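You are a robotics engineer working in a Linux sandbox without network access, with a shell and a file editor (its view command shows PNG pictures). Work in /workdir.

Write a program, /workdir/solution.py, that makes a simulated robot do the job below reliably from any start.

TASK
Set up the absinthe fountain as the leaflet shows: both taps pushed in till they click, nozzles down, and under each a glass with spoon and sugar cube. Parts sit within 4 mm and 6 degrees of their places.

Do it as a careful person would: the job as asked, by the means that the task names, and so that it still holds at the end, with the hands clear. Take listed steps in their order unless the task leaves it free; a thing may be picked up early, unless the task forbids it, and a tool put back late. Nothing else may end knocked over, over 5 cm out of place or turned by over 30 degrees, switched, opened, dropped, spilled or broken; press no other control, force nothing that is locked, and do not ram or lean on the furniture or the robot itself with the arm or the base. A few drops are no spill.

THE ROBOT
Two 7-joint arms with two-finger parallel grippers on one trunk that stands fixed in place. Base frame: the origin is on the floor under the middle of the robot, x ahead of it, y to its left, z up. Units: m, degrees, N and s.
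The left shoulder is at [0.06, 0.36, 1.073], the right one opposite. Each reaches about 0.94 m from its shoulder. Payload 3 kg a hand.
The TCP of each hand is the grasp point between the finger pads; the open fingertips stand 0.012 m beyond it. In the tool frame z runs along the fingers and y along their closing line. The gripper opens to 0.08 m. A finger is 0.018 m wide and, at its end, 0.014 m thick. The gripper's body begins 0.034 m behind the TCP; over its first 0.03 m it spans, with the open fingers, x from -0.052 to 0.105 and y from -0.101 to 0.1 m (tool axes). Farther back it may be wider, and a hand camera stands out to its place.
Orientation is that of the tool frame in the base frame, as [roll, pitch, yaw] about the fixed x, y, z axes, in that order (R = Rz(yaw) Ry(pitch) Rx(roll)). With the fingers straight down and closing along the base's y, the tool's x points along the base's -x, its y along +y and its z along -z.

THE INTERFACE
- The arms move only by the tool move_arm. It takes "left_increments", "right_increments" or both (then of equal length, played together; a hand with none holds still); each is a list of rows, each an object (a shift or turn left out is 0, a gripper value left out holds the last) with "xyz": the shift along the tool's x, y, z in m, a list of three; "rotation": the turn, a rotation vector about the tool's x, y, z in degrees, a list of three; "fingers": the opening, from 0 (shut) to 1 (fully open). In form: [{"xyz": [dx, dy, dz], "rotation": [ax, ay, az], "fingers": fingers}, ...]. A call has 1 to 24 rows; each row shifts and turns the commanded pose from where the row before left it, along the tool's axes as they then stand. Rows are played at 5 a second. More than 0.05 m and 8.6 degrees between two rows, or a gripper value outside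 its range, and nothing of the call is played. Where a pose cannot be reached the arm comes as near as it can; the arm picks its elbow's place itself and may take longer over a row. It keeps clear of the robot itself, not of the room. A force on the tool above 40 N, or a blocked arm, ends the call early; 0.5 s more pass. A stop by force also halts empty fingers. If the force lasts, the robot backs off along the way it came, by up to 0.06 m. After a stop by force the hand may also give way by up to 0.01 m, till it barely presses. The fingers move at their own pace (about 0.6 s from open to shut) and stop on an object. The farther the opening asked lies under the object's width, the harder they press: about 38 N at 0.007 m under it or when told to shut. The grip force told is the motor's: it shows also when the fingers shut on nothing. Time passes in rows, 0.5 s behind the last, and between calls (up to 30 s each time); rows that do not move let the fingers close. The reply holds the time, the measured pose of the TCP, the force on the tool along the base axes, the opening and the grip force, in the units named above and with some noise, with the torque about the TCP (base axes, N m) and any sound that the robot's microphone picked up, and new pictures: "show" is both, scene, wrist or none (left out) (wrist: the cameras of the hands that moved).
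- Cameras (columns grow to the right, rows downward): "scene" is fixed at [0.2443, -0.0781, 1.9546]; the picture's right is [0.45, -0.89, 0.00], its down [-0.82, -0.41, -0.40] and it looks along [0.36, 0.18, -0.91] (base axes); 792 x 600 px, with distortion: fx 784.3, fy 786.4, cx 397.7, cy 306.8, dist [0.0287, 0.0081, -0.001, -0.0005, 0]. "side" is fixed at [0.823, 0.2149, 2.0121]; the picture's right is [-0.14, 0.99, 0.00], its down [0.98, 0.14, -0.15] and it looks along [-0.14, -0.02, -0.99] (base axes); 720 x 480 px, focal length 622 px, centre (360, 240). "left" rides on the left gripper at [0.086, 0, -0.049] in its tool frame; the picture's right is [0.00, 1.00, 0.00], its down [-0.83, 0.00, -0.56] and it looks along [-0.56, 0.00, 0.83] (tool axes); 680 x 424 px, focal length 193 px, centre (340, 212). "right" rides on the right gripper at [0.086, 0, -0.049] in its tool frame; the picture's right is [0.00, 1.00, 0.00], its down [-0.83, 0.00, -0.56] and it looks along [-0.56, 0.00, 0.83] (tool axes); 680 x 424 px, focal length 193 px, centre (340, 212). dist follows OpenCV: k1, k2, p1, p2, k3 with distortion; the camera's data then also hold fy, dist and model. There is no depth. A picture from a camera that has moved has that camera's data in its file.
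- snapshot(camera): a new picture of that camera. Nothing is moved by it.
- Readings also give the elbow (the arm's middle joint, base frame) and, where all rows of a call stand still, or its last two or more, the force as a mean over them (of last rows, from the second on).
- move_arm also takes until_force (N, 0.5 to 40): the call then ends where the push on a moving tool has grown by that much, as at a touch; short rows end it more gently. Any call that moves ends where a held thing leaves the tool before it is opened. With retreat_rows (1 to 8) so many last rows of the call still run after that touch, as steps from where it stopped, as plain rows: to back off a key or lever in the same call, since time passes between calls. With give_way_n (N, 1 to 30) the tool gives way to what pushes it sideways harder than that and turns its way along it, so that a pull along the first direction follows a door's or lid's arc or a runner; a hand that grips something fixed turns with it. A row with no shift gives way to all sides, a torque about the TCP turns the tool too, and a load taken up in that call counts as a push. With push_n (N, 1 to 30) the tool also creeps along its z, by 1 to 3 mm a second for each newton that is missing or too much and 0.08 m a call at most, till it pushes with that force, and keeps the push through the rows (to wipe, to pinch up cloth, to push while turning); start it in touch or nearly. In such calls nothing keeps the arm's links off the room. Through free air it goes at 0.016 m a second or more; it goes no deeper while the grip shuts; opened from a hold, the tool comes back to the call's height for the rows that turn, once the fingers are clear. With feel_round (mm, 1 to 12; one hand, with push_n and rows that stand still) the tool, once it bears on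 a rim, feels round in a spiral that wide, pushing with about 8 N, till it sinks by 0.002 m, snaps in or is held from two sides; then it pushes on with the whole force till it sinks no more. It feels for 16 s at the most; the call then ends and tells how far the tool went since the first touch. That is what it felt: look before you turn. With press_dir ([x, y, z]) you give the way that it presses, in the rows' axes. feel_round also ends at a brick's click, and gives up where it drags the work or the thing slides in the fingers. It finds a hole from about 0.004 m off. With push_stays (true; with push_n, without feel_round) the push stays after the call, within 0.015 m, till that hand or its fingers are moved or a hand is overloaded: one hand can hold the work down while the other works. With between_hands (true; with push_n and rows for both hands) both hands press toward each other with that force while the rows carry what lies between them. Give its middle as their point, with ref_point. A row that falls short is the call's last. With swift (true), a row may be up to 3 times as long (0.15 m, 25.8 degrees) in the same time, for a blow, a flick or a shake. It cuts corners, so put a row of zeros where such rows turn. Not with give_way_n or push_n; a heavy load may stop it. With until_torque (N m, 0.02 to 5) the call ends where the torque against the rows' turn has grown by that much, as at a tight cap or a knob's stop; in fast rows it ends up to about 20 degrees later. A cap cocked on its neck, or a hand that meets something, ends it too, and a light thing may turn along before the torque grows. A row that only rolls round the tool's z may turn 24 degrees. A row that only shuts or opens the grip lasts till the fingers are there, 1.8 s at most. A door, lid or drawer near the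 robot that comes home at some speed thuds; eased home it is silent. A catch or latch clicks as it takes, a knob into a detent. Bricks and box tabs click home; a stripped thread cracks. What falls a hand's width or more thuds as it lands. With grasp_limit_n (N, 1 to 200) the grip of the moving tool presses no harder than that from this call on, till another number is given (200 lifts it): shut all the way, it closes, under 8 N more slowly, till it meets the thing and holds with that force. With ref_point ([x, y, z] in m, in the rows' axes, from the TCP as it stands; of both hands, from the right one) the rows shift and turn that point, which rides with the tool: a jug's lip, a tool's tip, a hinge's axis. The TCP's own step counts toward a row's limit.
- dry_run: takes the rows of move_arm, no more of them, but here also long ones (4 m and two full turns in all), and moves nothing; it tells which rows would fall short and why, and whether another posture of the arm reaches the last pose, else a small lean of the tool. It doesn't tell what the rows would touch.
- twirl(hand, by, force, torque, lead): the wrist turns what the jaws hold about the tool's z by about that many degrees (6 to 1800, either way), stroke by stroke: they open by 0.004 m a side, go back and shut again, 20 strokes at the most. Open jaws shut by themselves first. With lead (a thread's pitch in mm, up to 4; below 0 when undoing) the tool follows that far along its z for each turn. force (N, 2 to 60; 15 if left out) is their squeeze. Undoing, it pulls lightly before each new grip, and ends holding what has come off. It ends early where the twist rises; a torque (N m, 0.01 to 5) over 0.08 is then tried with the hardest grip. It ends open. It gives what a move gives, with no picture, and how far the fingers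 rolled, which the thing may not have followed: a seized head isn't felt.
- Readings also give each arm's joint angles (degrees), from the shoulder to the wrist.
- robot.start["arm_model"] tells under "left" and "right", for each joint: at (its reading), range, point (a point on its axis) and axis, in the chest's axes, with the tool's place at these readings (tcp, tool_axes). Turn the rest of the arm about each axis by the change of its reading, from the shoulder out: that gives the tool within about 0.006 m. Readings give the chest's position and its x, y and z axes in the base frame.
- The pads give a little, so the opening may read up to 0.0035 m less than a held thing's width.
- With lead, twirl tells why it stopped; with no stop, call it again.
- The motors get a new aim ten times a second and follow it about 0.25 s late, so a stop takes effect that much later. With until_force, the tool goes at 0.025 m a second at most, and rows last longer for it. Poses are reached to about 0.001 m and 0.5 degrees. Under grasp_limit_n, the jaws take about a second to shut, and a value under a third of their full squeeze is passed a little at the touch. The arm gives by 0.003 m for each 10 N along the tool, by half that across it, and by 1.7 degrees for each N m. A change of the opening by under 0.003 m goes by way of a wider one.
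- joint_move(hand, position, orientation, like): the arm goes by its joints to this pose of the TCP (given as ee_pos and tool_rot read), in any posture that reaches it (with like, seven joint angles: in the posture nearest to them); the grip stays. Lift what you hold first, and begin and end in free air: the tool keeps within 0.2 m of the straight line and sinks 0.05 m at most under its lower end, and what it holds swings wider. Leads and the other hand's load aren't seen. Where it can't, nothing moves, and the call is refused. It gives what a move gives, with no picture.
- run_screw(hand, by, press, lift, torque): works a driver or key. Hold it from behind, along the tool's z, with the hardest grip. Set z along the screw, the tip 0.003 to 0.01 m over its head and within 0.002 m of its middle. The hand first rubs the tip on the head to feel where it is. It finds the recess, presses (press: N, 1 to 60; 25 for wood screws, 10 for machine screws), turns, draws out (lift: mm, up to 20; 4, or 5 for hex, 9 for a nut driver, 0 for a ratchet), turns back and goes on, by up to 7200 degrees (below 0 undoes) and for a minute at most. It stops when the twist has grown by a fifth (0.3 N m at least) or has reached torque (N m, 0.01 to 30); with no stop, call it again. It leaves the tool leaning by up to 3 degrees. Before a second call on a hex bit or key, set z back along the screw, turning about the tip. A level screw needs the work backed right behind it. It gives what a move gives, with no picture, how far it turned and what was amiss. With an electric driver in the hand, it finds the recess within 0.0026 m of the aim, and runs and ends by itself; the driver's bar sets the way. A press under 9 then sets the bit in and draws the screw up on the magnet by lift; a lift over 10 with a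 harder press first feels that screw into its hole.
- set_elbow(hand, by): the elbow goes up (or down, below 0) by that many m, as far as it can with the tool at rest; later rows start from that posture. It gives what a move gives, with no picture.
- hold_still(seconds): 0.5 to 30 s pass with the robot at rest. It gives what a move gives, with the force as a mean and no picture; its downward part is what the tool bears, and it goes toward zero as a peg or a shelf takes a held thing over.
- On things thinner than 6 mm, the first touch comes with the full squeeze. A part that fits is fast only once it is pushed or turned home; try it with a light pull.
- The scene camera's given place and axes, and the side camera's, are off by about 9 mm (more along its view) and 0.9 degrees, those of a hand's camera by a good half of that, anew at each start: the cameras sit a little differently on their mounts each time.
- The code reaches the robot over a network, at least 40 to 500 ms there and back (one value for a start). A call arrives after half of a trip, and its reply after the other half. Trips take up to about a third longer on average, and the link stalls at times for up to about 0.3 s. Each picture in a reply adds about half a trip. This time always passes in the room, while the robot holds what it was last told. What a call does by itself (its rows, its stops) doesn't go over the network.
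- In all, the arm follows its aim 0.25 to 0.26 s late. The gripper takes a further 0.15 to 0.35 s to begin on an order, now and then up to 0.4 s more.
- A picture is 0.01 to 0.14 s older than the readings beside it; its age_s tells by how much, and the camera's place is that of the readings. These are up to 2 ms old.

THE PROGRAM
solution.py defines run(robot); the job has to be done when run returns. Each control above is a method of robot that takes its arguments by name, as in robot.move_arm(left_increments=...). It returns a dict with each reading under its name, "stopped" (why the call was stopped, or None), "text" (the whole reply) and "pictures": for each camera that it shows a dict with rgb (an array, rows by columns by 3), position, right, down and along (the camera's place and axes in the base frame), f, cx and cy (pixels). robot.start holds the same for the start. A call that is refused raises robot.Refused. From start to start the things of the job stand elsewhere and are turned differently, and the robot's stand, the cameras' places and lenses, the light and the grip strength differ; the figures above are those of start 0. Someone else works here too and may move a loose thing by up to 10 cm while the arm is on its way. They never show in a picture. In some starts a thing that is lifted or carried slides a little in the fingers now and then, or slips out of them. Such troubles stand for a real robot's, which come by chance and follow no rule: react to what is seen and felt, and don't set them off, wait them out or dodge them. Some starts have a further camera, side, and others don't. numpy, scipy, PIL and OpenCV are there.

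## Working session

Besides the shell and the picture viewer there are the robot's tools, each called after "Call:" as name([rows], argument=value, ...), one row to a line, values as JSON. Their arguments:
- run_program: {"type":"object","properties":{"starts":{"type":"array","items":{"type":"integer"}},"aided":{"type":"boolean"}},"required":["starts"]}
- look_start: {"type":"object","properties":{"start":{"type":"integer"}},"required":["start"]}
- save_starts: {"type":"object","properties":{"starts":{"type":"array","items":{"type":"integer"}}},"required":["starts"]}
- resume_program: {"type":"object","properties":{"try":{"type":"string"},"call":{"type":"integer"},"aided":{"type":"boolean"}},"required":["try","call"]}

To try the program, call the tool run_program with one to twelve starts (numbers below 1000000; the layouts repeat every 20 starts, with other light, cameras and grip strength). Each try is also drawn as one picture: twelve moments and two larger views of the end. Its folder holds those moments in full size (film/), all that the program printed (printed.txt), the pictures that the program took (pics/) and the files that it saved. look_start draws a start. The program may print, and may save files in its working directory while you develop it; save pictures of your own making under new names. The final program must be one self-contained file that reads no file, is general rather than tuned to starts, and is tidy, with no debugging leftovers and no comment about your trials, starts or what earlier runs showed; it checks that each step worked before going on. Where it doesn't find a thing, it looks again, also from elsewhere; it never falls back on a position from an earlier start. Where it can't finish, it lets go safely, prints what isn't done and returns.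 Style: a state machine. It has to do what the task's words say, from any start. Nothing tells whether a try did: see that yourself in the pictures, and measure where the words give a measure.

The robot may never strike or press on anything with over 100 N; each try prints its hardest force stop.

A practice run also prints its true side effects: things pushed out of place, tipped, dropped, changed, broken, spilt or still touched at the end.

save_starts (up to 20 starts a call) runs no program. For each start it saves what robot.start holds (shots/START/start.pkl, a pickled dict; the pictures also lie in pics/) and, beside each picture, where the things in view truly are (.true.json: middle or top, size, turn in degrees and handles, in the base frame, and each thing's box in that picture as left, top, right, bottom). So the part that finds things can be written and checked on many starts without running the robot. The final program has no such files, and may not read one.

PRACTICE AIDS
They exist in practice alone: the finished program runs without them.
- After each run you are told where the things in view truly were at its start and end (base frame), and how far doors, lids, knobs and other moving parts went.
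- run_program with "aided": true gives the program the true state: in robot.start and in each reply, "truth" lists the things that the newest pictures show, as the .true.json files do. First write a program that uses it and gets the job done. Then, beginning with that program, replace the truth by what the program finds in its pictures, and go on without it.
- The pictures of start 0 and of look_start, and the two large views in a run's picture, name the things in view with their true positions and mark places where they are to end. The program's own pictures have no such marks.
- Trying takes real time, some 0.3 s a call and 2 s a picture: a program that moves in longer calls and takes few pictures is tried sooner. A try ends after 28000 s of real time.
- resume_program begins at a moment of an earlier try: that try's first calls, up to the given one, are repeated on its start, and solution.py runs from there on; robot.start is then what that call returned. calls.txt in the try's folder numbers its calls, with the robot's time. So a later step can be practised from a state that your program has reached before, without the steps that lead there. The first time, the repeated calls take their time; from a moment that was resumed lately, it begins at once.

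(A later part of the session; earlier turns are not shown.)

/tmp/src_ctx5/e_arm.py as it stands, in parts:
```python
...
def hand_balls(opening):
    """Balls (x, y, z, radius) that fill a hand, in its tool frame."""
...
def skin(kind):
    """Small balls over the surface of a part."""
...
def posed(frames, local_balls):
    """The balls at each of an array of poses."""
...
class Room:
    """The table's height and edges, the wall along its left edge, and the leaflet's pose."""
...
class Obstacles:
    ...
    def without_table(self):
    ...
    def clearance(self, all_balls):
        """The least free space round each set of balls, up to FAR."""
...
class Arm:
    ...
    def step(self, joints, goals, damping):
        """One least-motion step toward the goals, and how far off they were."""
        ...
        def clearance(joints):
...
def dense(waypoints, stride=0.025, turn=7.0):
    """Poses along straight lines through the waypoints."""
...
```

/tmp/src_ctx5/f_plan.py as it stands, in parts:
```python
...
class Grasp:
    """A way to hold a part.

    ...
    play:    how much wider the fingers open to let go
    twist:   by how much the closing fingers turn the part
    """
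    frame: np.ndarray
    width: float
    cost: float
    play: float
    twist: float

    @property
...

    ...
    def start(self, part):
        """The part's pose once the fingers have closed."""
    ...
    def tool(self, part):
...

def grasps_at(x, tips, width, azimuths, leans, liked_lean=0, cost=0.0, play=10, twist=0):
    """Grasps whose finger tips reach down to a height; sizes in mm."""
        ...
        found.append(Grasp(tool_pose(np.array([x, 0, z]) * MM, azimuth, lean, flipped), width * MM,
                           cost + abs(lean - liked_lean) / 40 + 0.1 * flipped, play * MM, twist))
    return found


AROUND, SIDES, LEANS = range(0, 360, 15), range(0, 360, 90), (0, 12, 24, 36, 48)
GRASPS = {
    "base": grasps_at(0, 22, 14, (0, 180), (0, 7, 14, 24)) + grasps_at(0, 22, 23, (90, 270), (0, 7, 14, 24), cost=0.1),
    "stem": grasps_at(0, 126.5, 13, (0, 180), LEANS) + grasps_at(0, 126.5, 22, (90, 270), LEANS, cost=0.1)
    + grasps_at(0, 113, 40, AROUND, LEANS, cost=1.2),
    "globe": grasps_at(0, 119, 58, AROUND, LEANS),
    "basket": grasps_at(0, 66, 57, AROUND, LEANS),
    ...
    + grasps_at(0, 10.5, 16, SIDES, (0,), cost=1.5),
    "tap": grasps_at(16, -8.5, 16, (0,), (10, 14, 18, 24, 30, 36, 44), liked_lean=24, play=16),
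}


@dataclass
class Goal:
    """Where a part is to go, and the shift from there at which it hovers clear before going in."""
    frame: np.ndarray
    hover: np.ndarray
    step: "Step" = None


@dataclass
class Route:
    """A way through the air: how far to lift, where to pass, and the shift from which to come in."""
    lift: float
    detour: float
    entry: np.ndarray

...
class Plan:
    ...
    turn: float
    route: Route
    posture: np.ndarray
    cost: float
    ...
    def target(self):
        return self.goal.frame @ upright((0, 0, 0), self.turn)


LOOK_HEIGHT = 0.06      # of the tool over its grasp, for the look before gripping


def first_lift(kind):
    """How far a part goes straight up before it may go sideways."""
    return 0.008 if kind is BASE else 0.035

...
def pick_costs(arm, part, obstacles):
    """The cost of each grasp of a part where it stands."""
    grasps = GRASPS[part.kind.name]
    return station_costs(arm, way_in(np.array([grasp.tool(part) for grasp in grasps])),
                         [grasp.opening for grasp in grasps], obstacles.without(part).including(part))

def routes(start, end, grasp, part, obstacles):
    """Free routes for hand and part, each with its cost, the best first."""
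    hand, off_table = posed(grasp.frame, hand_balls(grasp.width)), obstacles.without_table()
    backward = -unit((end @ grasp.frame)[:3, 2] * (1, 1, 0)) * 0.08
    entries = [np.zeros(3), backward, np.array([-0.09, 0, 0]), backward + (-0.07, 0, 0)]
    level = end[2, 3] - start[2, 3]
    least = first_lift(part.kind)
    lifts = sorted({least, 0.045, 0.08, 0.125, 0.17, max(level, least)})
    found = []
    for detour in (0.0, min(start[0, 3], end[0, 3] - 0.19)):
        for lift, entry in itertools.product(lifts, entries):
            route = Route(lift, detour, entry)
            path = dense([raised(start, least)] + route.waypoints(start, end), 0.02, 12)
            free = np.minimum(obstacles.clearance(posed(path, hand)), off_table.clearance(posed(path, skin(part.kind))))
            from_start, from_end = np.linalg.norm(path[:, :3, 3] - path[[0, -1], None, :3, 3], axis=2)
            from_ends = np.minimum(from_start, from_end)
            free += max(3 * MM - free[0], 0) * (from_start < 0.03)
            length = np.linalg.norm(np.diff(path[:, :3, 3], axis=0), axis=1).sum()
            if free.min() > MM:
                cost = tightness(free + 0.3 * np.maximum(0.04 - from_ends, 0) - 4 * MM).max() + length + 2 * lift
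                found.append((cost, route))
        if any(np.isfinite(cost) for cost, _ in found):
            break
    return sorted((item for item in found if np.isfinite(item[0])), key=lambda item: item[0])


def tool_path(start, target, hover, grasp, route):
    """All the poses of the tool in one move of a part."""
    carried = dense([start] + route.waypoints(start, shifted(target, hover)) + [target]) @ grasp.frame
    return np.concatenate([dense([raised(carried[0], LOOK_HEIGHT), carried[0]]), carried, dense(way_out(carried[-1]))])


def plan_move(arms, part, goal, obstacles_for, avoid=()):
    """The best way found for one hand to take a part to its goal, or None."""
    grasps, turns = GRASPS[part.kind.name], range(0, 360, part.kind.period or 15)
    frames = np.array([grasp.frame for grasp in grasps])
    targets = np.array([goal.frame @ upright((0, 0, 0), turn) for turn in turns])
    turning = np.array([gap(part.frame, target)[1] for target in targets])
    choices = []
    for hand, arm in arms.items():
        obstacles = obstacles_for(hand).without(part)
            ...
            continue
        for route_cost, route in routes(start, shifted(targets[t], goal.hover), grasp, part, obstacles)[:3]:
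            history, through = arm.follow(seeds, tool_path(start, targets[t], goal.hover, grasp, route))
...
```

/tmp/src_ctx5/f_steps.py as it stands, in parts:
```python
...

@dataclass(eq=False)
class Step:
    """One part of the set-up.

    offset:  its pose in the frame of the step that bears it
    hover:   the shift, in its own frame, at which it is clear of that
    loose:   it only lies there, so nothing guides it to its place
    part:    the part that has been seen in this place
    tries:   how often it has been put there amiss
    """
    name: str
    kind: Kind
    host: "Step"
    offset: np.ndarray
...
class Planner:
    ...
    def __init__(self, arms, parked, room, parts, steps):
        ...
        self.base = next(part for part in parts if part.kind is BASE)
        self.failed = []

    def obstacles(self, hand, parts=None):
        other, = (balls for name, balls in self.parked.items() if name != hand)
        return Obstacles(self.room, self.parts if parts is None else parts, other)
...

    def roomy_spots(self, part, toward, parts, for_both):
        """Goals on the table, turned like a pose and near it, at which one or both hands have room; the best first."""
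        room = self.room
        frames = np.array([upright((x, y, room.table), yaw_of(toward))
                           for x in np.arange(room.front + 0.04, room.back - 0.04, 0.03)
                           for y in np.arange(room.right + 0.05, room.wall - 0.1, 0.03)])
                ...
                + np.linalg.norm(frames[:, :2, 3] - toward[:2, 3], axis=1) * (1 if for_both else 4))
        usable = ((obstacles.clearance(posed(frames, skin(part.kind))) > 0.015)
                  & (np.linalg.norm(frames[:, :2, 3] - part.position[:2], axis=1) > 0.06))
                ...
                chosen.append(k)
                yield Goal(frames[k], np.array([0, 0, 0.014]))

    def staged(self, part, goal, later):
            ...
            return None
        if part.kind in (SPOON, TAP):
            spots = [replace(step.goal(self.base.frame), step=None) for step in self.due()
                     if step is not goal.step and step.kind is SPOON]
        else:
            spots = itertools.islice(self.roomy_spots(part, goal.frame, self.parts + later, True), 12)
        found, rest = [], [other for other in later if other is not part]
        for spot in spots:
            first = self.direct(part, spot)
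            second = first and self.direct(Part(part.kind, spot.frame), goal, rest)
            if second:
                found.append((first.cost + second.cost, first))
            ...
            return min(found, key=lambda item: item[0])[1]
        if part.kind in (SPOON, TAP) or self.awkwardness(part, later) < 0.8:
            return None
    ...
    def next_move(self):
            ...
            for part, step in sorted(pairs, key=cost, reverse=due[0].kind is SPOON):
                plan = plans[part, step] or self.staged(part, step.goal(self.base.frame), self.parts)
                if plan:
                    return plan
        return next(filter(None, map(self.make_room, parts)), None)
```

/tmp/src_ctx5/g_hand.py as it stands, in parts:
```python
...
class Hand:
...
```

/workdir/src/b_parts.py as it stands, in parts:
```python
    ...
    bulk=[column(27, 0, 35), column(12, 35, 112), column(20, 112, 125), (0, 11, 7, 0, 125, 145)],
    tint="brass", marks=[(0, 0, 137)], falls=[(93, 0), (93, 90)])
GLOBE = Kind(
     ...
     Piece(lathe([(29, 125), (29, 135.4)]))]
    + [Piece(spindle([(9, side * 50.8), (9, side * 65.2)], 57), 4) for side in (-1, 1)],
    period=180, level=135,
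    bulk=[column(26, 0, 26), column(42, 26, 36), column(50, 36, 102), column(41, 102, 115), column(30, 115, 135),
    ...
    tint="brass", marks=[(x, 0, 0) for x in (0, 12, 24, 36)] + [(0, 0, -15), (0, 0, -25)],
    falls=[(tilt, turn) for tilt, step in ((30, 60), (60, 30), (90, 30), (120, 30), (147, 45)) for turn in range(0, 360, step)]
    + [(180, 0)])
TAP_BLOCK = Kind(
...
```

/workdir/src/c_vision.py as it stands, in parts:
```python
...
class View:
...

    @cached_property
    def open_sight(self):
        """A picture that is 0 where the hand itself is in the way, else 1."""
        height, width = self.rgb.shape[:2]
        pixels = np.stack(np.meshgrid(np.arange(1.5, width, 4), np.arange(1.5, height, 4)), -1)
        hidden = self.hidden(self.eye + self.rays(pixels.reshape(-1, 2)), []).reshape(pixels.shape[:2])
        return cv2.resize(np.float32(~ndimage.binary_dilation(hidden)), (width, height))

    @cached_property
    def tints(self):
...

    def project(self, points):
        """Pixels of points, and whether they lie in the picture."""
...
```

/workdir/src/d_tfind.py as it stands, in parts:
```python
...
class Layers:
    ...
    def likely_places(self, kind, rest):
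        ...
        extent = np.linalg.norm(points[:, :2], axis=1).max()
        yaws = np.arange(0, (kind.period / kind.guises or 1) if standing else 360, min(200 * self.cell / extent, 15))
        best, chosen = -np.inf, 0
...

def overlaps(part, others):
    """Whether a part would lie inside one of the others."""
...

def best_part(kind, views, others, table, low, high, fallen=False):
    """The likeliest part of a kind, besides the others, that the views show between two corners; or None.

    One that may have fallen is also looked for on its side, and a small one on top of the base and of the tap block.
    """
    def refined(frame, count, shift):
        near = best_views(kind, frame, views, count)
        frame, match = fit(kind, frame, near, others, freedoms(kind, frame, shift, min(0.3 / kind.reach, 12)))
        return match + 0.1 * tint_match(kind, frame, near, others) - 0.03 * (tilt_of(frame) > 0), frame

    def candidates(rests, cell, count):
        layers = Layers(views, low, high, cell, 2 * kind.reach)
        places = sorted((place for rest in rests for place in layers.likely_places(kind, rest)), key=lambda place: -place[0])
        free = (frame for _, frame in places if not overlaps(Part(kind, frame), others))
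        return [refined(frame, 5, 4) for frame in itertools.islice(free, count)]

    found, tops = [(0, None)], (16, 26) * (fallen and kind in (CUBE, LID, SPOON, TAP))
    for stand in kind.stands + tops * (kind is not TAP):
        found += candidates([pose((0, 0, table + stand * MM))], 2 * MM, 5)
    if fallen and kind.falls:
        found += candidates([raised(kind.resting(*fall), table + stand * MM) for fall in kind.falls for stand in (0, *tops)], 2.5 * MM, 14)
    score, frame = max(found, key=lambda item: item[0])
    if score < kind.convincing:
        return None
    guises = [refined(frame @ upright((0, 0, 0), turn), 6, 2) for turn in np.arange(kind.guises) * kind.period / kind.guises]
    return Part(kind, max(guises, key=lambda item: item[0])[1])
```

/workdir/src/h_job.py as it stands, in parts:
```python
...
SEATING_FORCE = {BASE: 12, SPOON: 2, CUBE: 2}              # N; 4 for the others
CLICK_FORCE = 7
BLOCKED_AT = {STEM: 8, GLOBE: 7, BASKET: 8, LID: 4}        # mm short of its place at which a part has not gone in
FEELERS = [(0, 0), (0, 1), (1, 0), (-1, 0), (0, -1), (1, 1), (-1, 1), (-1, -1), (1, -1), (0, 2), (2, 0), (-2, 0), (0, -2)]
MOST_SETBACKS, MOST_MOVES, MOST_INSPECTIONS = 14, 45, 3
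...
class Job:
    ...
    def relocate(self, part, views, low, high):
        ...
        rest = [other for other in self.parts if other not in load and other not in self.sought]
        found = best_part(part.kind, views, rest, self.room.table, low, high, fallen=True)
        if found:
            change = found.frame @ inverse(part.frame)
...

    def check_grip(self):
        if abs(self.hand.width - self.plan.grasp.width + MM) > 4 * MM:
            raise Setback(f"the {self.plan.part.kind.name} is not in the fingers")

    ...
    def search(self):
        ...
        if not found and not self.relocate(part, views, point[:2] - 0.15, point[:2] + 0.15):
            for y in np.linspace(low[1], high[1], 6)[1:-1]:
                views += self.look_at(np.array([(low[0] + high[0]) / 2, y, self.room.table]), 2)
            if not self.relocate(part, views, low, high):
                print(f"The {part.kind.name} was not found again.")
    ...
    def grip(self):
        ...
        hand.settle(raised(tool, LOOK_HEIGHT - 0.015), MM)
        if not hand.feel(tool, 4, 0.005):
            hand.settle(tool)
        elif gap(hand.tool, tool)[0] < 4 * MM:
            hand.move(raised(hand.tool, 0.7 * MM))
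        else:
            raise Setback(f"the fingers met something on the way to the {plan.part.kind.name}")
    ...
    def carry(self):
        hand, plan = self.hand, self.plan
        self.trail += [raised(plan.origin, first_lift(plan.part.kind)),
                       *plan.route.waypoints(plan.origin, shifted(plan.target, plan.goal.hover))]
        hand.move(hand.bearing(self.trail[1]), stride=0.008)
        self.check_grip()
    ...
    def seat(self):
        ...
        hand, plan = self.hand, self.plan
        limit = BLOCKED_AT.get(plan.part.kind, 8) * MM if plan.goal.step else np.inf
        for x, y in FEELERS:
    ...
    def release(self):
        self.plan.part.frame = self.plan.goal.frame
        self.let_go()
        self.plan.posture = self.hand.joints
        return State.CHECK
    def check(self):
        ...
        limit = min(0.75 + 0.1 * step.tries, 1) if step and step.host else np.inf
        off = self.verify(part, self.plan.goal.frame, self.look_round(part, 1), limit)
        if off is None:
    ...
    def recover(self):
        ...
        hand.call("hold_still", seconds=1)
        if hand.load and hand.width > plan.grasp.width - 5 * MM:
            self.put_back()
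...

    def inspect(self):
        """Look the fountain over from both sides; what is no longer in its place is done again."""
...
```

View /tmp/a.png

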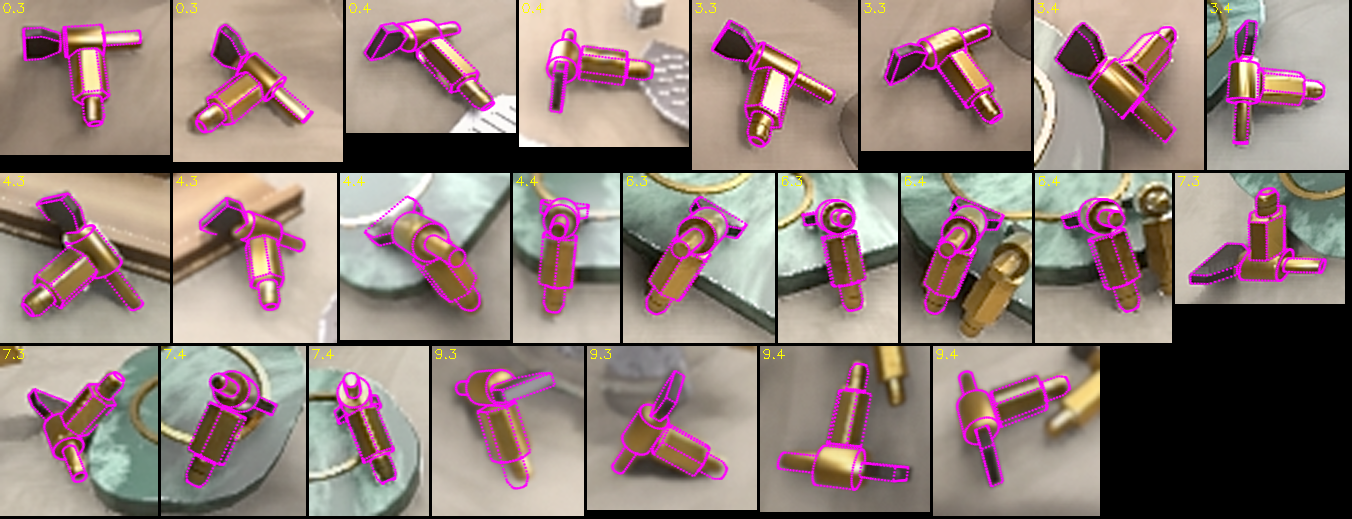

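```bash
cd /workdir; sleep 45; tail -n +26 /tmp/f1; cat > /tmp/v.py <<'E'
exec(open('/workdir/dev/drops.py').read().split("if __name__")[0])
ims=[]
for name,k,g,t in drops():
    if name not in sys.argv[1:]: continue
    V=[view_of(e) for e in g];room=Room(**pickle.load(open(f'/workdir/runs/025_start{name[0]}/room.pkl','rb')))
    c=np.array(t['centre'])
    # best fit near truth
    best=(0,None)
    for fall in k.falls+[(0,0)]:
      for yaw in range(0,360,15):
        fr=upright((0,0,room.table),yaw)@k.resting(*fall);fr=shifted(fr,(c-carry(fr,k.middle))*(1,1,0))
        m=Edges(k,fr,V,[],5).match()
        if m>best[0]: best=(m,fr)
    fr,m=fit(k,best[1],V,[],freedoms(k,best[1],4,8))
    print(name,'true fit m%.2f'%m,'tint%.2f'%tint_match(k,fr,V,[]),tilt_of(fr),yaw_of(fr),fr[:3,3]*1e3)
    L=Layers(V,c[:2]-.13,c[:2]+.15,2.5*MM,2*k.reach)
    pl=sorted((p for fall in k.falls for p in L.likely_places(k,raised(k.resting(*fall),room.table))),key=lambda p:-p[0])
    for s,f in pl[:5]: print('   %.2f'%s,((carry(f,k.middle)-c)*1e3).round(0),'ang%.0f'%np.degrees(np.arccos(f[:3,2]@fr[:3,2])))
    for v in V: ims.append(draw(v,[Part(k,fr)],[],sc=-220))
sheet(ims,1400)
E
export OMP_NUM_THREADS=1 OPENBLAS_NUM_THREADS=1; python3 /tmp/v.py 3.6 4.6 3.9 4.9 7.10 9.9
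```

```text
9.1 spoon m0.41 tint0.43 err [ 1. -0. -0.] tilt 0/0 t12
9.2 spoon m0.51 tint0.33 err [ 1.  0. -0.] tilt 0/0 t12
9.6 basket NONE 86 t3
9.9 stem NONE 93 t10
9.10 globe NONE 62 t21
3.6 true fit m0.39 tint0.35 86.0183626277271 90.0167763163575 [608.87 585.93 765.33]
   0.20 [-36.  50.  -0.] ang140
   0.20 [ 9. 24. -0.] ang24
   0.20 [-0. -8. -0.] ang171
   0.19 [-0.  4. -0.] ang171
   0.19 [-35.  49.  -0.] ang103
3.9 true fit m0.40 tint0.00 93.17802441064198 76.7717331556236 [589.88 427.19 767.29]
   0.23 [-56.  76.   0.] ang20
   0.23 [-55.  67.   0.] ang27
   0.22 [14. 22.  0.] ang110
   0.22 [-57.  48.   0.] ang34
   0.22 [-54. 106.   0.] ang6
4.6 true fit m0.37 tint0.20 86.72280731082469 90.01645444590262 [611.68 530.56 766.22]
   0.29 [ 2. 18.  1.] ang4
   0.26 [ 12. -12.   1.] ang86
   0.21 [12. 16.  1.] ang92
   0.21 [ 8. 19.  1.] ang73
   0.21 [  4. -10.   1.] ang165
4.9 true fit m0.29 tint0.00 93.02509729745812 137.29888430044892 [576.57 352.47 767.28]
   0.31 [13. 10.  1.] ang13
   0.29 [10. 13.  1.] ang13
   0.27 [-13. -33.   1.] ang60
   0.26 [ 12. -26.   1.] ang33
   0.26 [-15. -22.   1.] ang51
7.10 true fit m0.40 tint0.38 0.0 103.0968352414215 [771.89 477.14 740.74]
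   0.26 [ 14.   4. -12.] ang62
   0.24 [-27.  -2. -12.] ang62
   0.24 [ -3.  -3. -12.] ang62
   0.23 [ 13.   5. -16.] ang90
   0.23 [-18.  -2. -16.] ang90
9.9 true fit m0.26 tint0.00 92.83845303914012 81.01291422785677 [567.87 600.77 766.75]
   0.23 [-1. -4. -0.] ang0
   0.22 [-0.  0. -0.] ang7
   0.18 [-2. -3. -0.] ang3
   0.14 [ 0. -8. -0.] ang166
   0.12 [-55.  -8.  -0.] ang12
```

View /tmp/a.png

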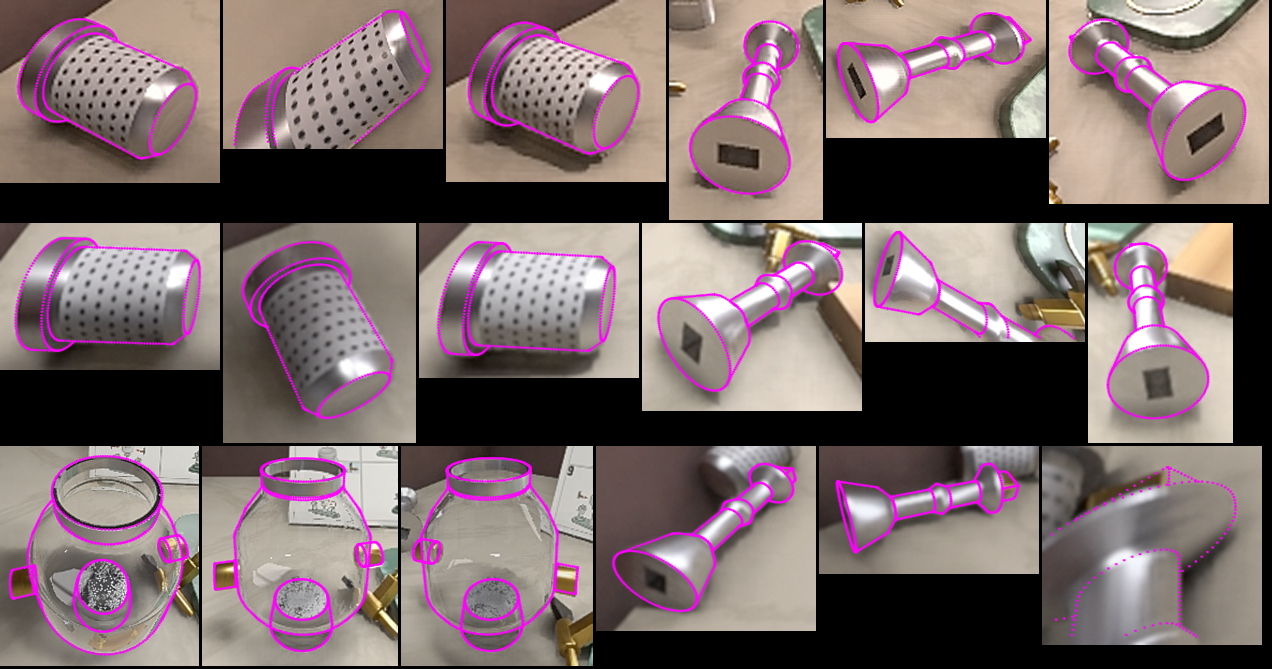

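```bash
cd /workdir; cat > /tmp/v.py <<'E'
import time
exec(open('/workdir/dev/drops.py').read().split("if __name__")[0])
class Glance:
    def __init__(s,view):
        uu,uv,vv=view.grain();st=np.sqrt(uu+vv);w=st/(st+.04)/(uu+vv+1e-9)
        s.c=cv2.GaussianBlur((uu-vv)*w*view.open_sight,(0,0),1.5);s.s=cv2.GaussianBlur(2*uv*w*view.open_sight,(0,0),1.5)
        s.f=np.dstack([s.c,s.s]);s.f-=cv2.GaussianBlur(s.f,(0,0),6)
        s.view=view
def search(k,V,rests,low,high,step=.005,tile=.06):
    G={v:Glance(v) for v in V}
    @cache
    def outline(key):
        p,st,w=k.outline(np.array(key)*.05+k.middle)
        i=np.searchsorted(np.cumsum(w*np.linalg.norm(st,axis=1)),(np.arange(60)+.5)/60*(w*np.linalg.norm(st,axis=1)).sum())
        return p[i],st[i]
    o=np.arange(-tile/2,tile/2,step);sh=np.array([(x,y,0) for x in o for y in o]);out=[]
    for x in np.arange(low[0]+tile/2,high[0],tile):
      for y in np.arange(low[1]+tile/2,high[1],tile):
        near=best_views(k,shifted(rests[0],(x,y,0)),V,3);best=[]
        for rest in rests:
          for yaw in range(0,360,10):
            fr=upright((x,y,0),yaw)@shifted(rest,-carry(rest,k.middle)*(1,1,0));sc=0;back=inverse(fr)
            for v in near:
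                p,st=outline(tuple(np.rint(unit(carry(back,v.eye)-k.middle)*6)))
                p=carry(fr,p);a=v.project(p+st@fr[:3,:3].T)[0]-v.project(p)[0];a=unit(a)
                px,ins=v.project(p+sh[:,None])
                e=sample(G[v].f,px)
                sc=sc-((e[...,0]*(a[:,0]**2-a[:,1]**2)+e[...,1]*2*a[:,0]*a[:,1])*ins).mean(1)
            best.append((sc.max()/len(near),shifted(fr,sh[sc.argmax()])))
        out.append(max(best,key=lambda b:b[0]))
    return sorted(out,key=lambda b:-b[0])
for name,k,g,t in drops():
    if k.name not in sys.argv[1:] or t['tilt']==0: continue
    V=[view_of(e) for e in g];room=Room(**pickle.load(open(f'/workdir/runs/025_start{name[0]}/room.pkl','rb')))
    c=np.array(t['centre']);t0=time.time()
    falls=k.falls if k is not GLOBE else [(62,90)]
    pl=search(k,V,[raised(k.resting(*f),room.table) for f in falls[:1]],c[:2]-.137,c[:2]+.163)
    r=[]
    for s,f in pl[:4]:
        f2,m=fit(k,f,V,[],freedoms(k,f,4,6));r.append('%.3f d%.0f m%.2f |'%(s,np.linalg.norm(carry(f,k.middle)-c)*1e3,m))
    print(name,k.name,*r,'t%.0f'%(time.time()-t0),flush=True)
E
export OMP_NUM_THREADS=1 OPENBLAS_NUM_THREADS=1; python3 /tmp/v.py basket stem glass globe
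```

```text
0.6 basket 0.119 d122 m0.14 | 0.108 d4 m0.38 | 0.105 d159 m0.16 | 0.093 d113 m0.11 | t6
0.7 glass 0.181 d3 m0.37 | 0.123 d93 m0.19 | 0.123 d94 m0.19 | 0.077 d93 m0.13 | t6
0.10 globe 0.080 d17 m0.10 | 0.074 d148 m0.13 | 0.062 d28 m0.11 | 0.060 d116 m0.08 | t9
3.6 basket 0.103 d4 m0.39 | 0.067 d22 m0.16 | 0.062 d63 m0.15 | 0.059 d58 m0.17 | t5
3.8 glass 0.235 d4 m0.38 | 0.135 d81 m0.26 | 0.131 d93 m0.23 | 0.102 d84 m0.15 | t5
3.9 stem 0.095 d7 m0.21 | 0.071 d108 m0.12 | 0.067 d166 m0.13 | 0.063 d68 m0.14 | t7
4.6 basket 0.121 d4 m0.37 | 0.091 d63 m0.19 | 0.084 d165 m0.14 | 0.077 d193 m0.14 | t5
4.7 glass 0.091 d131 m0.12 | 0.077 d54 m0.13 | 0.074 d30 m0.11 | 0.069 d33 m0.10 | t6
4.9 stem 0.072 d112 m0.12 | 0.071 d85 m0.10 | 0.069 d109 m0.13 | 0.066 d115 m0.15 | t8
7.6 basket 0.198 d3 m0.37 | 0.132 d64 m0.24 | 0.128 d62 m0.25 | 0.096 d186 m0.16 | t6
7.7 glass 0.194 d3 m0.30 | 0.116 d91 m0.17 | 0.094 d89 m0.14 | 0.088 d145 m0.10 | t6
9.6 basket 0.127 d4 m0.31 | 0.116 d62 m0.21 | 0.100 d178 m0.06 | 0.097 d185 m0.14 | t6
9.9 stem 0.090 d3 m0.23 | 0.060 d104 m0.08 | 0.056 d44 m0.11 | 0.052 d111 m0.07 | t7
9.10 globe 0.065 d147 m0.13 | 0.064 d105 m0.08 | 0.063 d17 m0.13 | 0.060 d107 m0.11 | t10
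```

```bash
cd /workdir && python3 - <<'E'
def sub(f,a,b,n=1):
    s=open(f).read();assert s.count(a)>=1,(f,a);open(f,'w').write(s.replace(a,b,n))
f='src/b_parts.py'
sub(f,'falls=[(93, 0), (93, 90)]','falls=[(93, 0)]')
sub(f,'''for side in (-1, 1)],
    falls=list(itertools.product((62, 90), range(30, 180, 30))))''','''for side in (-1, 1)], falls=[(62, 90), (90, 90)])''')
sub(f,'''((30, 60), (60, 30), (90, 30), (120, 30), (147, 45)) for turn in range(0, 360, step)]
    + [(180, 0)])''','''((30, 60), (56, 30), (82, 30), (120, 30), (147, 45)) for turn in range(0, 360, step)])''')
f='src/c_vision.py'
sub(f,'''    def project(self, points):''','''    @cached_property
    def edge_field(self):
        """For each pixel: how much an edge stands out there, times the cosine and sine of twice its normal's angle."""
        uu, uv, vv = self.grain()
        strength = np.sqrt(uu + vv) + 1e-6
        doubled = np.dstack([uu - vv, 2 * uv]) * (self.open_sight / strength / (strength + 0.04))[..., None]
        return cv2.GaussianBlur(doubled, (0, 0), 1.5) - cv2.GaussianBlur(doubled, (0, 0), 6)

    def project(self, points):''')
f='src/d_tfind.py'
s=open(f).read()
b=s.index('def overlaps');c=s.index('def best_part')
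s=s[:b]+'''@cache
def sketch(kind, eye):
    """A few points and steps along the outline of a round part, less its fittings, for an eye at a grid point."""
    points, steps, weights = kind.outline(kind.middle + 0.05 * np.array(eye))
    lengths = np.cumsum(np.where(weights > 1, 0, weights) * np.linalg.norm(steps, axis=1))
    chosen = np.searchsorted(lengths, np.linspace(0.01, 0.99, 60) * lengths[-1])
    return points[chosen], steps[chosen]


def lying_places(kind, rest, views, low, high, tile=0.06):
    """Scores and poses for a round part on its side, whose outline differs from view to view; one for each tile."""
    def scores(frame, view):
        points, steps = sketch(kind, tuple(np.rint(6 * unit(carry(inverse(frame), view.eye) - kind.middle))))
        pixels, inside = view.project(carry(frame, points) + shifts[:, None])
        u, v = unit(view.project(carry(frame, points + steps))[0] - view.project(carry(frame, points))[0]).T
        return (np.einsum("ijk,kj->ij", sample(view.edge_field, pixels), [v * v - u * u, -2 * u * v]) * inside).mean(1)

    offsets = np.linspace(-tile / 2, tile / 2, 15)
    shifts = np.array([(x, y, 0) for x in offsets for y in offsets])
    rest, found = shifted(rest, carry(rest, kind.middle) * (-1, -1, 0)), []
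    for x, y in itertools.product(*(np.arange(a + tile / 2, b, tile) for a, b in zip(low, high))):
        frames = [upright((x, y, 0), yaw) @ rest for yaw in np.arange(0, 360, min(0.7 / kind.reach, 12))]
        near = best_views(kind, frames[0], views, 3)
        table = np.array([sum(scores(frame, view) for view in near) for frame in frames])
        turn, shift = np.unravel_index(table.argmax(), table.shape)
        found.append((table.max(), shifted(frames[turn], shifts[shift])))
    return found


'''+s[b:c]+'''def best_part(kind, views, others, table, low, high, fallen=False):
    """The likeliest part of a kind, besides the others, that the views show between two corners; or None.

    One that may have fallen is also looked for on its side, and a small one on top of the base and of the tap block.
    """
    def refined(frame, count, shift):
        near, tilted = best_views(kind, frame, views, count), tilt_of(frame) > 0
        frame, match = fit(kind, frame, near, others, freedoms(kind, frame, shift, min((0.3 + 0.3 * tilted) / kind.reach, 12)))
        return match + 0.1 * tint_match(kind, frame, near, others) - 0.03 * tilted, frame

    def likeliest(places, count):
        frames = (frame for _, frame in sorted(places, key=lambda place: -place[0]))
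        return list(itertools.islice((frame for frame in frames if not overlaps(Part(kind, frame), others)), count))

    def guises(frame, count):
        return [frame @ upright((0, 0, 0), turn) for turn in np.arange(count) * kind.period / count]

    layers, frames = Layers(views, low, high, 2 * MM, 2 * kind.reach), []
    tops = (16, 26) * (fallen and kind in (CUBE, LID, SPOON, TAP))
    for stand in kind.stands + tops * (kind is not TAP):
        frames += likeliest(layers.likely_places(kind, pose((0, 0, table + stand * MM))), 5)
    rests = [raised(kind.resting(*fall), table + stand * MM) for fall in kind.falls * fallen for stand in (0, *tops)]
    if kind in (SPOON, TAP):
        frames += likeliest([place for rest in rests for place in layers.likely_places(kind, rest)], 14)
    else:
        lying = [frame for rest in rests for frame in likeliest(lying_places(kind, rest, views, low, high), 4)]
        frames += [guise for frame in lying for guise in guises(frame, 6 if kind.period else 1)]
    score, frame = max([(0, None)] + [refined(frame, 5, 4) for frame in frames], key=lambda item: item[0])
    if score < kind.convincing:
        return None
    return Part(kind, max((refined(guise, 6, 2) for guise in guises(frame, kind.guises)), key=lambda item: item[0])[1])


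'''
s=s.replace("kind.period / kind.guises or 1) if standing else 360, min(200 * self.cell / extent, 15))","kind.period / kind.guises or 1) if standing else 360, min(150 * self.cell / extent, 15))")
open(f,'w').write(s)
E
export OMP_NUM_THREADS=1 OPENBLAS_NUM_THREADS=1; (python3 dev/falltest.py b globe stem > /tmp/f1 2>&1 &); python3 dev/falltest.py a glass basket lid; python3 dev/falltest.py c 0.3 4.4 7.3 9.3 3.1; sleep 30; cat /tmp/f1
```

```text
0.5 lid m0.49 tint0.33 err [-0.  0.  0.] tilt 0/0 t21
0.6 basket m0.38 tint0.40 err [-0.  0.  1.] tilt 86/86 t8
0.7 glass m0.37 tint0.30 err [-1. -1. -0.] tilt 87/88 t15
3.6 basket m0.39 tint0.34 err [-1. -1.  1.] tilt 86/86 t7
3.8 glass m0.27 tint0.10 err [ 87.  29. -12.] tilt 83/86 t14
4.5 lid m0.38 tint0.37 err [ 0. -0.  2.] tilt 0/0 t20
4.6 basket m0.37 tint0.20 err [-1.  0.  1.] tilt 87/86 t6
4.7 glass m0.31 tint0.60 err [ 1. -0.  0.] tilt 11/11 t16
7.6 basket m0.37 tint0.54 err [-1. -1.  1.] tilt 87/86 t7
7.7 glass m0.33 tint0.31 err [-2. -0.  1.] tilt 88/88 t14
9.6 basket m0.31 tint0.37 err [-0. -0.  0.] tilt 86/86 t6
0.3 tap m0.33 tint0.42 err [ 1. -3. -2.] tilt 81/89 t16
3.1 spoon m0.63 tint0.77 err [ 1. -0.  0.] tilt 11/11 t12
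4.4 tap m0.27 tint0.79 err [-2.  0.  4.] tilt 120/35 t18
7.3 tap m0.39 tint0.87 err [-0. -2. -1.] tilt 82/134 t16
9.3 tap m0.31 tint0.88 err [-1.  1. -2.] tilt 31/60 t16
0.10 globe m0.40 tint0.53 err [-0. -1.  0.] tilt 62/62 t75
3.9 stem m0.40 tint0.00 err [-1.  0.  0.] tilt 93/93 t33
4.9 stem m0.29 tint0.00 err [1. 0. 0.] tilt 93/93 t27
6.10 globe m0.40 tint0.58 err [-0. -0.  1.] tilt 0/0 t62
```

```bash
cd /workdir && tail -3 /tmp/f1; python3 - <<'E'
def sub(f,a,b,n=1):
    s=open(f).read();assert s.count(a)>=1,(f,a);open(f,'w').write(s.replace(a,b,n))
def cut(f,a,b,new):
    s=open(f).read();i=s.index(a);j=s.index(b,i);open(f,'w').write(s[:i]+new+s[j:])
f='src/f_plan.py'
sub(f,'''    twist:   by how much the closing fingers turn the part
''','''    twist:   by how much the closing fingers turn the part
    probe:   how much deeper the fingers feel for the table before they close
''')
sub(f,'''    play: float
    twist: float
''','''    play: float = 10 * MM
    twist: float = 0.0
    probe: float = 0.0
''')
sub(f,'''cost=0.0, play=10, twist=0):''','''cost=0.0, play=10, twist=0, probe=0):''')
sub(f,'''play * MM, twist))
    return found
''','''play * MM, twist, probe * MM))
    return found


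def grasps_across(z, width, azimuths, leans, depth):
    """Grasps from the side whose finger tips reach by some depth past the axis of a part; sizes in mm."""
    return [Grasp(tool_pose((0, 0, z * MM), azimuth, lean, flipped) @ pose((0, 0, (depth - 12) * MM)), width * MM, 1.0)
            for azimuth, lean, flipped in itertools.product(azimuths, leans, (False, True))]
''')
sub(f,'''liked_lean=24, play=16),
}
''','''liked_lean=24, play=16),
}
STEEP = (40, 52, 64, 76, 88)
RESCUES = {
    "stem": grasps_across(123, 40, AROUND, STEEP, 10),
    "globe": grasps_across(132, 58, AROUND, STEEP, 8),
    "basket": grasps_across(71, 57, AROUND, STEEP, 8),
    "lid": grasps_across(9, 60, AROUND, STEEP, 8),
    "glass": grasps_across(95, 60, AROUND, STEEP, 8),
    "tap": grasps_across(22, 5, (90, 270), (16, 28) + STEEP, 6) + grasps_across(-23, 6.4, (90, 270), (100, 115, 130, 145), 4),
    "spoon": [grasp for x in (-50, -72) for grasp in grasps_at(x, 0.5, 10, (0, 180), (0, 7, 14, 24), cost=2, probe=3)],
}


def grasps_for(part):
    """The usual grasps, and those for a part that has toppled or a spoon that may lie flat on the table."""
    return GRASPS[part.kind.name] + RESCUES.get(part.kind.name, []) * (part.toppled or part.kind is SPOON)
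''')
cut(f,'@dataclass\nclass Goal','@dataclass\nclass Plan','''@dataclass
class Goal:
    """Where a part is to go, and the shift from there at which it hovers clear before going in.

    It may end turned by any multiple of the period; without one, of its own.
    """
    frame: np.ndarray
    hover: np.ndarray
    step: "Step" = None
    period: int = 0


''')
sub(f,'    route: Route\n','    route: list\n')
sub(f,'''        return self.goal.frame @ upright((0, 0, 0), self.turn)
''','''        return self.goal.frame @ upright((0, 0, 0), self.turn)

    @property
    def makeshift(self):
        return self.grasp not in GRASPS[self.part.kind.name]
''')
sub(f,'''    """How far a part goes straight up before it may go sideways."""
    return 0.008 if kind is BASE else 0.035''','''    """How far a part goes straight up before it may go sideways, and how high over the table it is carried."""
    return {BASE: 0.008, TAP: 0.03}.get(kind, 0.024)''')
sub(f,'    grasps = GRASPS[part.kind.name]\n    return station_costs','    grasps = grasps_for(part)\n    return station_costs')
cut(f,'def routes','def plan_move','''def routes(start, end, grasp, part, obstacles):
    """Free ways for hand and part from where it stands to where it hovers, each with its cost, the best first.

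    They keep low and off the table's edge, so that little harm is done if the part is lost.
    """
    def free(frames):
        return np.minimum(obstacles.clearance(posed(frames, hand)), off_table.clearance(posed(frames, body)))

    def from_ends(frames):
        return np.linalg.norm(frames[:, :3, 3] - ends[:, None, :3, 3], axis=2)

    def drops(frames):
        return posed(frames, body)[..., 2].min(1) - obstacles.room.table

    def skimming(waypoints):
        """The lowest free poses over the ground track of some waypoints."""
        track = dense([raised(frame, -frame[2, 3]) for frame in waypoints], 0.02, 12)
        track[:, 2, 3] = lift - drops(track)
        track[[0, -1], 2, 3] = waypoints[0][2, 3], waypoints[-1][2, 3]
        ahead = np.arange(len(track)) - np.arange(len(track))[:, None]
        for _ in range(25):
            track[:, 2, 3] = (track[:, 2, 3] - np.maximum(0.06 * ahead, -0.012 * ahead)).max(1)
            blocked = free(track) < np.minimum((at_ends[:, None] + 0.25 * from_ends(track)).min(0), 0.016)
            if not blocked.any():
                break
            track[blocked, 2, 3] += 0.012
        bends = np.abs(np.diff(track[:, :3, 3], 2, axis=0)).max(1, initial=0) > 0.1 * MM
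        return [track[0], *track[1:-1][bends], track[-1]]

    def cost(route):
        path = dense([ends[0], *route, end], 0.02, 12)
        space, distances = free(path), from_ends(path)
        space += max(3 * MM - space[0], 0) * (distances[0] < 0.03)
        if space.min() < MM:
            return np.inf
        at_edge = np.clip((obstacles.room.front + 0.08 - (path @ np.r_[part.kind.middle, 1])[:, 0]) / 0.04, 0, 3)
        risk = 1 + np.minimum(drops(path), 0.15) * (8 + 12 * at_edge)
        return (tightness(space + 0.3 * np.maximum(0.04 - distances.min(0), 0) - 4 * MM).max()
                + np.linalg.norm(np.diff(path[:, :3, 3], axis=0), axis=1) @ risk[1:])

    hand, body, off_table = posed(grasp.frame, hand_balls(grasp.width)), skin(part.kind), obstacles.without_table()
    lift = first_lift(part.kind)
    ends = np.array([raised(start, lift), end])
    at_ends = np.maximum(free(ends) - MM, 0)
    backward = -unit((end @ grasp.frame)[:3, 2] * (1, 1, 0)) * 0.08
    found = []
    for shift in (np.zeros(3), backward, np.array([-0.09, 0, 0]), backward + (-0.07, 0, 0)):
        entry = shifted(end, shift)
        if free(dense([entry, end], 0.02)).min() < MM:
            continue
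        thirds = between(ends[0], entry, 3)[:2]
        aside = 0.07 * unit(np.cross(entry[:3, 3] - start[:3, 3], (0, 0, 1)))
        in_front = thirds.copy()
        in_front[:, 0, 3] = np.minimum(thirds[:, 0, 3], min(start[0, 3], end[0, 3] - 0.19))
        for passing in ([], shifted(thirds, aside), shifted(thirds, -aside), in_front):
            route = skimming([ends[0], *passing, entry]) + [entry]
            found.append((cost(route), route))
    return sorted((item for item in found if np.isfinite(item[0])), key=lambda item: item[0])


def tool_path(start, target, hover, grasp, route):
    """All the poses of the tool in one move of a part."""
    carried = dense([start, *route, shifted(target, hover), target]) @ grasp.frame
    return np.concatenate([dense([raised(carried[0], LOOK_HEIGHT), carried[0]]), carried, dense(way_out(carried[-1]))])


''')
sub(f,"GRASPS[part.kind.name], range(0, 360, part.kind.period or 15)","grasps_for(part), range(0, 360, goal.period or part.kind.period or 15)")
sub(f,"part, obstacles)[:3]:","part, obstacles)[:4]:")

f='src/f_steps.py'
sub(f,'''        self.failed = []
''','''        self.failed = []
        self.homes = [Part(part.kind, part.frame) for part in parts
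                      if part.kind in (SPOON, TAP) and part.position[2] > room.table + 0.01]
''')
sub(f,'''    def roomy_spots(self, part, toward, parts, for_both):
        """Goals on the table, turned like a pose and near it, at which one or both hands have room; the best first."""
        room = self.room
        frames = np.array([upright((x, y, room.table), yaw_of(toward))
''','''    def roomy_spots(self, part, toward, parts, for_both, rest=np.eye(4)):
        """Goals on the table, turned like a pose and near it, at which one or both hands have room; the best first."""
        room = self.room
        frames = np.array([upright((x, y, room.table), yaw_of(toward))
''')
sub(f,'''obstacles.clearance(posed(frames, skin(part.kind))) > 0.015)''','''obstacles.clearance(posed(frames @ rest, skin(part.kind))) > 0.015)''')
sub(f,'''                yield Goal(frames[k], np.array([0, 0, 0.014]))
''','''                yield Goal(frames[k] @ rest, np.array([0, 0, 0.014]), period=15 * part.toppled)

    def holder_spots(self, part, goal):
        """Goals for a spoon or a tap: the free places on its holder, and for a spoon the other glass."""
        vacant = [home.frame for home in self.homes if home.kind is part.kind
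                  and not any(other.kind is part.kind and gap(other.frame, home.frame)[0] < 0.02 for other in self.parts)]
        if part.kind is TAP:
            return [Goal(frame @ upright((0, 0, 0), turn), np.array([0, 0, 0.026]))
                    for turn in (0, 30, -30, 60, -60, 90, -90) for frame in vacant]
        glasses = [step.goal(self.base.frame).frame for step in self.due() if step is not goal.step and step.kind is SPOON]
        return [Goal(frame, np.array([0, 0, 0.014])) for frame in vacant + glasses]

    def lay_out(self, part):
        """A move that lays a toppled part on its side in the open, with its top toward the robot."""
        rests = [TAP.resting(82, turn) for turn in (90, -90)] if part.kind is TAP else [part.kind.resting(*part.kind.falls[0])]
        for yaw, rest in itertools.product((180, 135, 225), rests):
            spots = self.roomy_spots(part, upright(part.position, yaw), self.parts, True, raised(rest, 4 * MM))
            for spot in itertools.islice(spots, 3):
                plan = self.direct(part, replace(spot, period=360 * (part.kind is TAP)))
                if plan:
                    return plan
        return None
''')
cut(f,'''        if part.kind in (SPOON, TAP):
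            spots = [replace''','''        else:
            spots = itertools.islice(self.roomy''','''        if part.kind in (SPOON, TAP):
            spots = self.holder_spots(part, goal)
''')
sub(f,"self.direct(Part(part.kind, spot.frame), goal, rest)\n","self.direct(Part(part.kind, first.target), goal, rest)\n")
sub(f,'''        if part.kind in (SPOON, TAP) or self.awk''','''        if part.toppled:
            return self.lay_out(part) if part.kind is not LID else None
        if part.kind in (SPOON, TAP) or self.awk''')
sub(f,'''                plan = plans[part, step] or self.staged(part, step.goal(self.base.frame), self.parts)
                if plan:''','''                plan = plans[part, step]
                if not plan or plan.makeshift:
                    plan = self.staged(part, step.goal(self.base.frame), self.parts) or plan
                if plan:''')

f='src/d_tfind.py'
sub(f,"low, high, fallen=False):","low, high, fallen=False, tops=()):")
sub(f,"is also looked for on its side, and a small one on top of the base and of the tap block.","is also looked for on its side, and at the heights of some tops.")
sub(f,"    tops = (16, 26) * (fallen and kind in (CUBE, LID, SPOON, TAP))\n","")
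sub(f,"for stand in (0, *tops)]","for stand in (0, *tops[:2])]")

f='src/h_job.py'
sub(f,'''        found = best_part(part.kind, views, rest, self.room.table, low, high, fallen=True)
''','''        found = best_part(part.kind, views, rest, self.room.table, low, high, fallen=True, tops=TOPS.get(part.kind, ()))
''')
sub(f,'''CLICK_FORCE = 7
''','''CLICK_FORCE = 7
TOPS = {LID: (17, 26), TAP: (16, 26), SPOON: (18, 26, 115), CUBE: (17, 26, 117)}    # mm; where small things may land
''')
sub(f,'''    def check_grip(self):
        if abs(self.hand.width - self.plan.grasp.width + MM) > 4 * MM:
''','''    def holds(self):
        width = self.plan.grasp.width
        return max(width - 5 * MM, 2 * MM) < self.hand.width < width + 3 * MM

    def check_grip(self):
        if not self.holds():
''')
sub(f,'''        if not hand.feel(tool, 4, 0.005):
            hand.settle(tool)
        elif gap(hand.tool, tool)[0] < 4 * MM:
            hand.move(raised(hand.tool, 0.7 * MM))
''','''        deepest = raised(tool, -plan.grasp.probe)
        if not hand.feel(deepest, 4, 0.005):
            hand.settle(deepest)
        elif gap(hand.tool, tool)[0] < 4 * MM:
            hand.move(raised(hand.tool, (0.3 if plan.grasp.probe else 0.7) * MM))
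''')
sub(f,'''        self.trail += [raised(plan.origin, first_lift(plan.part.kind)),
                       *plan.route.waypoints(plan.origin, shifted(plan.target, plan.goal.hover))]
''','''        self.trail += [raised(plan.origin, first_lift(plan.part.kind)), *plan.route, shifted(plan.target, plan.goal.hover)]
''')
sub(f,"* MM if plan.goal.step else np.inf","* MM if plan.goal.step or plan.part.kind is TAP else np.inf")
sub(f,'''        self.plan.part.frame = self.plan.goal.frame
        self.let_go()
''','''        self.plan.part.frame = self.plan.goal.frame if self.plan.goal.step else self.plan.target
        self.let_go()
''')
sub(f,"off = self.verify(part, self.plan.goal.frame, self.look_round(part, 1), limit)","off = self.verify(part, part.frame, self.look_round(part, 1), limit)")
cut(f,'''        if hand.load and hand.width > plan''','''    def inspect''','''        if hand.load and hand.width > max(plan.grasp.width - 5 * MM, 2 * MM):
            self.put_back()
        elif hand.load or plan.part.distance(hand.tool[None, :3, 3])[0] < 0.02:
            lost, hand.load = hand.load, None
            hand.set_fingers(hand.width + 0.012 if lost else plan.grasp.opening)
            point = (hand.tool @ hand.held)[:3, 3]
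            hand.move(raised(hand.tool @ pose((0, 0, -0.02)), 0.03), stride=0.01)
            if lost and np.linalg.norm(point[:2] - plan.target[:2, 3]) < 0.015:
                return State.RELEASE
            if lost:
                lost.frame = upright((*point[:2], self.room.table))
                self.sought.append(lost)
        return State.PLAN_NEXT

''')
sub(f,'''            for y in np.linspace(low[1], high[1], 6)[1:-1]:
                views += self.look_at(np.array([(low[0] + high[0]) / 2, y, self.room.table]), 2)
''','''            for y, x in itertools.product(np.linspace(low[1] + 0.12, high[1] - 0.15, 5), (low[0] + 0.1, high[0] - 0.12)):
                views += self.look_at(np.array([x, y, self.room.table]), 1)
''')
E
export OMP_NUM_THREADS=1 OPENBLAS_NUM_THREADS=1; (python3 dev/plantest.py 0 1 2 3 4 > /tmp/f1 2>&1 &); timeout 550 python3 dev/plantest.py 5 6 7 8 9; sleep 10; cat /tmp/f1
```

```text
7.10 globe m0.40 tint0.38 err [-0.  0.  1.] tilt 0/0 t62
9.9 stem NONE 93 t19
9.10 globe m0.28 tint0.48 err [ 0.  0. -1.] tilt 61/62 t67
5 [78] ~gla@0.58,-0.09:R12(18>15)1.7 ~cub@0.55,-0.27:R36(-124>-90)3.6 stem:L0(-10>-0)1.9 glob:L0(-43>-105)2.3 bask:L0(-160>-165)2.2 lid:L0(45>45)2.5 rgla:R36(36>60)2.0 lgla:L36(-75>-75)2.9 lspo:L10(2>-0)4.1 rspo:R10(2>-0)3.1 rcub:R48(-86>-90)3.0 lcub:L48(90>90)4.2 rtap:R24(17>90)2.5 ltap:L18(17>-90)3.1 t165
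6 [-89] base@0.80,0.13:L14(-96>84)5.1 stem:L0(-76>-6)2.4 glob:L12(-18>-36)2.0 bask:L12(-16>-21)2.2 lid:L24(83>39)3.1 rgla:R36(67>69)1.8 ~gla@0.55,0.22:R12(35>39)2.4 lgla:L36(-81>-81)2.0 rspo:L40(-173>174)4.4 lspo:L10(7>-6)4.0 rcub:R48(-124>-96)4.9TW ~cub@0.55,-0.14:L36(168>174)3.6 lcub:L48(84>84)4.4 rtap:R36(8>84)3.3 ltap:L18(8>-96)3.4 t179
7 [5] base@0.78,0.27:L0(89>84)1.2 stem:L24(51>-6)2.5 glob:L0(-39>-66)1.7 bask:L0(-13>-6)2.0 lid:L0(-34>-36)2.1 rgla:R48(55>54)2.7 lgla:L36(-60>-66)3.2 lspo:L10(-13>-6)3.5 rspo:L10(-13>-6)3.1 rcub:L36(4>84)3.7 lcub:L24(-77>-96)4.4 rtap:L24(11>84)2.6 ltap:L24(11>-96)3.0 t128
0 [41] stem:L36(5>-5)2.6 glob:L0(-96>-65)1.9 bask:L0(175>175)2.1 lid:L0(85>85)2.4 rgla:R36(45>55)2.2 lgla:L48(-38>-35)3.4 lspo:L10(14>-5)4.1 rspo:L10(14>-5)3.3 rcub:R48(-98>-95)3.4 lcub:L48(74>85)4.5 rtap:L24(-3>85)2.6 ltap:L24(-3>-95)2.8 t108
1 [10] base@0.76,0.10:L0(-76>-90)1.2 stem:L0(-154>180)1.6 glob:L0(90>30)2.4 bask:L12(-29>-30)2.3 lid:L12(65>45)2.5 rgla:R36(83>75)2.0 ~gla@0.61,0.10:R12(3>-0)2.0 lgla:L36(-75>-75)2.2 lspo:L10(3>-0)4.0 rspo:L10(3>-0)2.9 rcub:R24(35>90)3.5 ~cub@0.55,-0.05:R36(-155>-180)6.4TW lcub:L24(-90>-90)4.2 rtap:R24(15>90)2.7 ltap:L18(15>-90)3.0 t163
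2 [9] base@0.77,0.21:L0(90>84)0.9 ~cub@0.55,-0.14:L0(175>174)1.9 stem:L0(-47>-6)2.1 glob:L0(-153>-81)2.3 bask:L0(70>69)2.1 lid:L0(-57>-51)2.1 rgla:R36(55>54)1.7 lgla:L36(-45>-66)3.3 lspo:L10(-3>-6)3.7 rspo:L10(-3>-6)3.1 rcub:R48(-96>-96)3.5 lcub:L24(-85>-96)4.3 ltap:L24(1>-96)2.7 rtap:L24(1>84)2.9 t174
```

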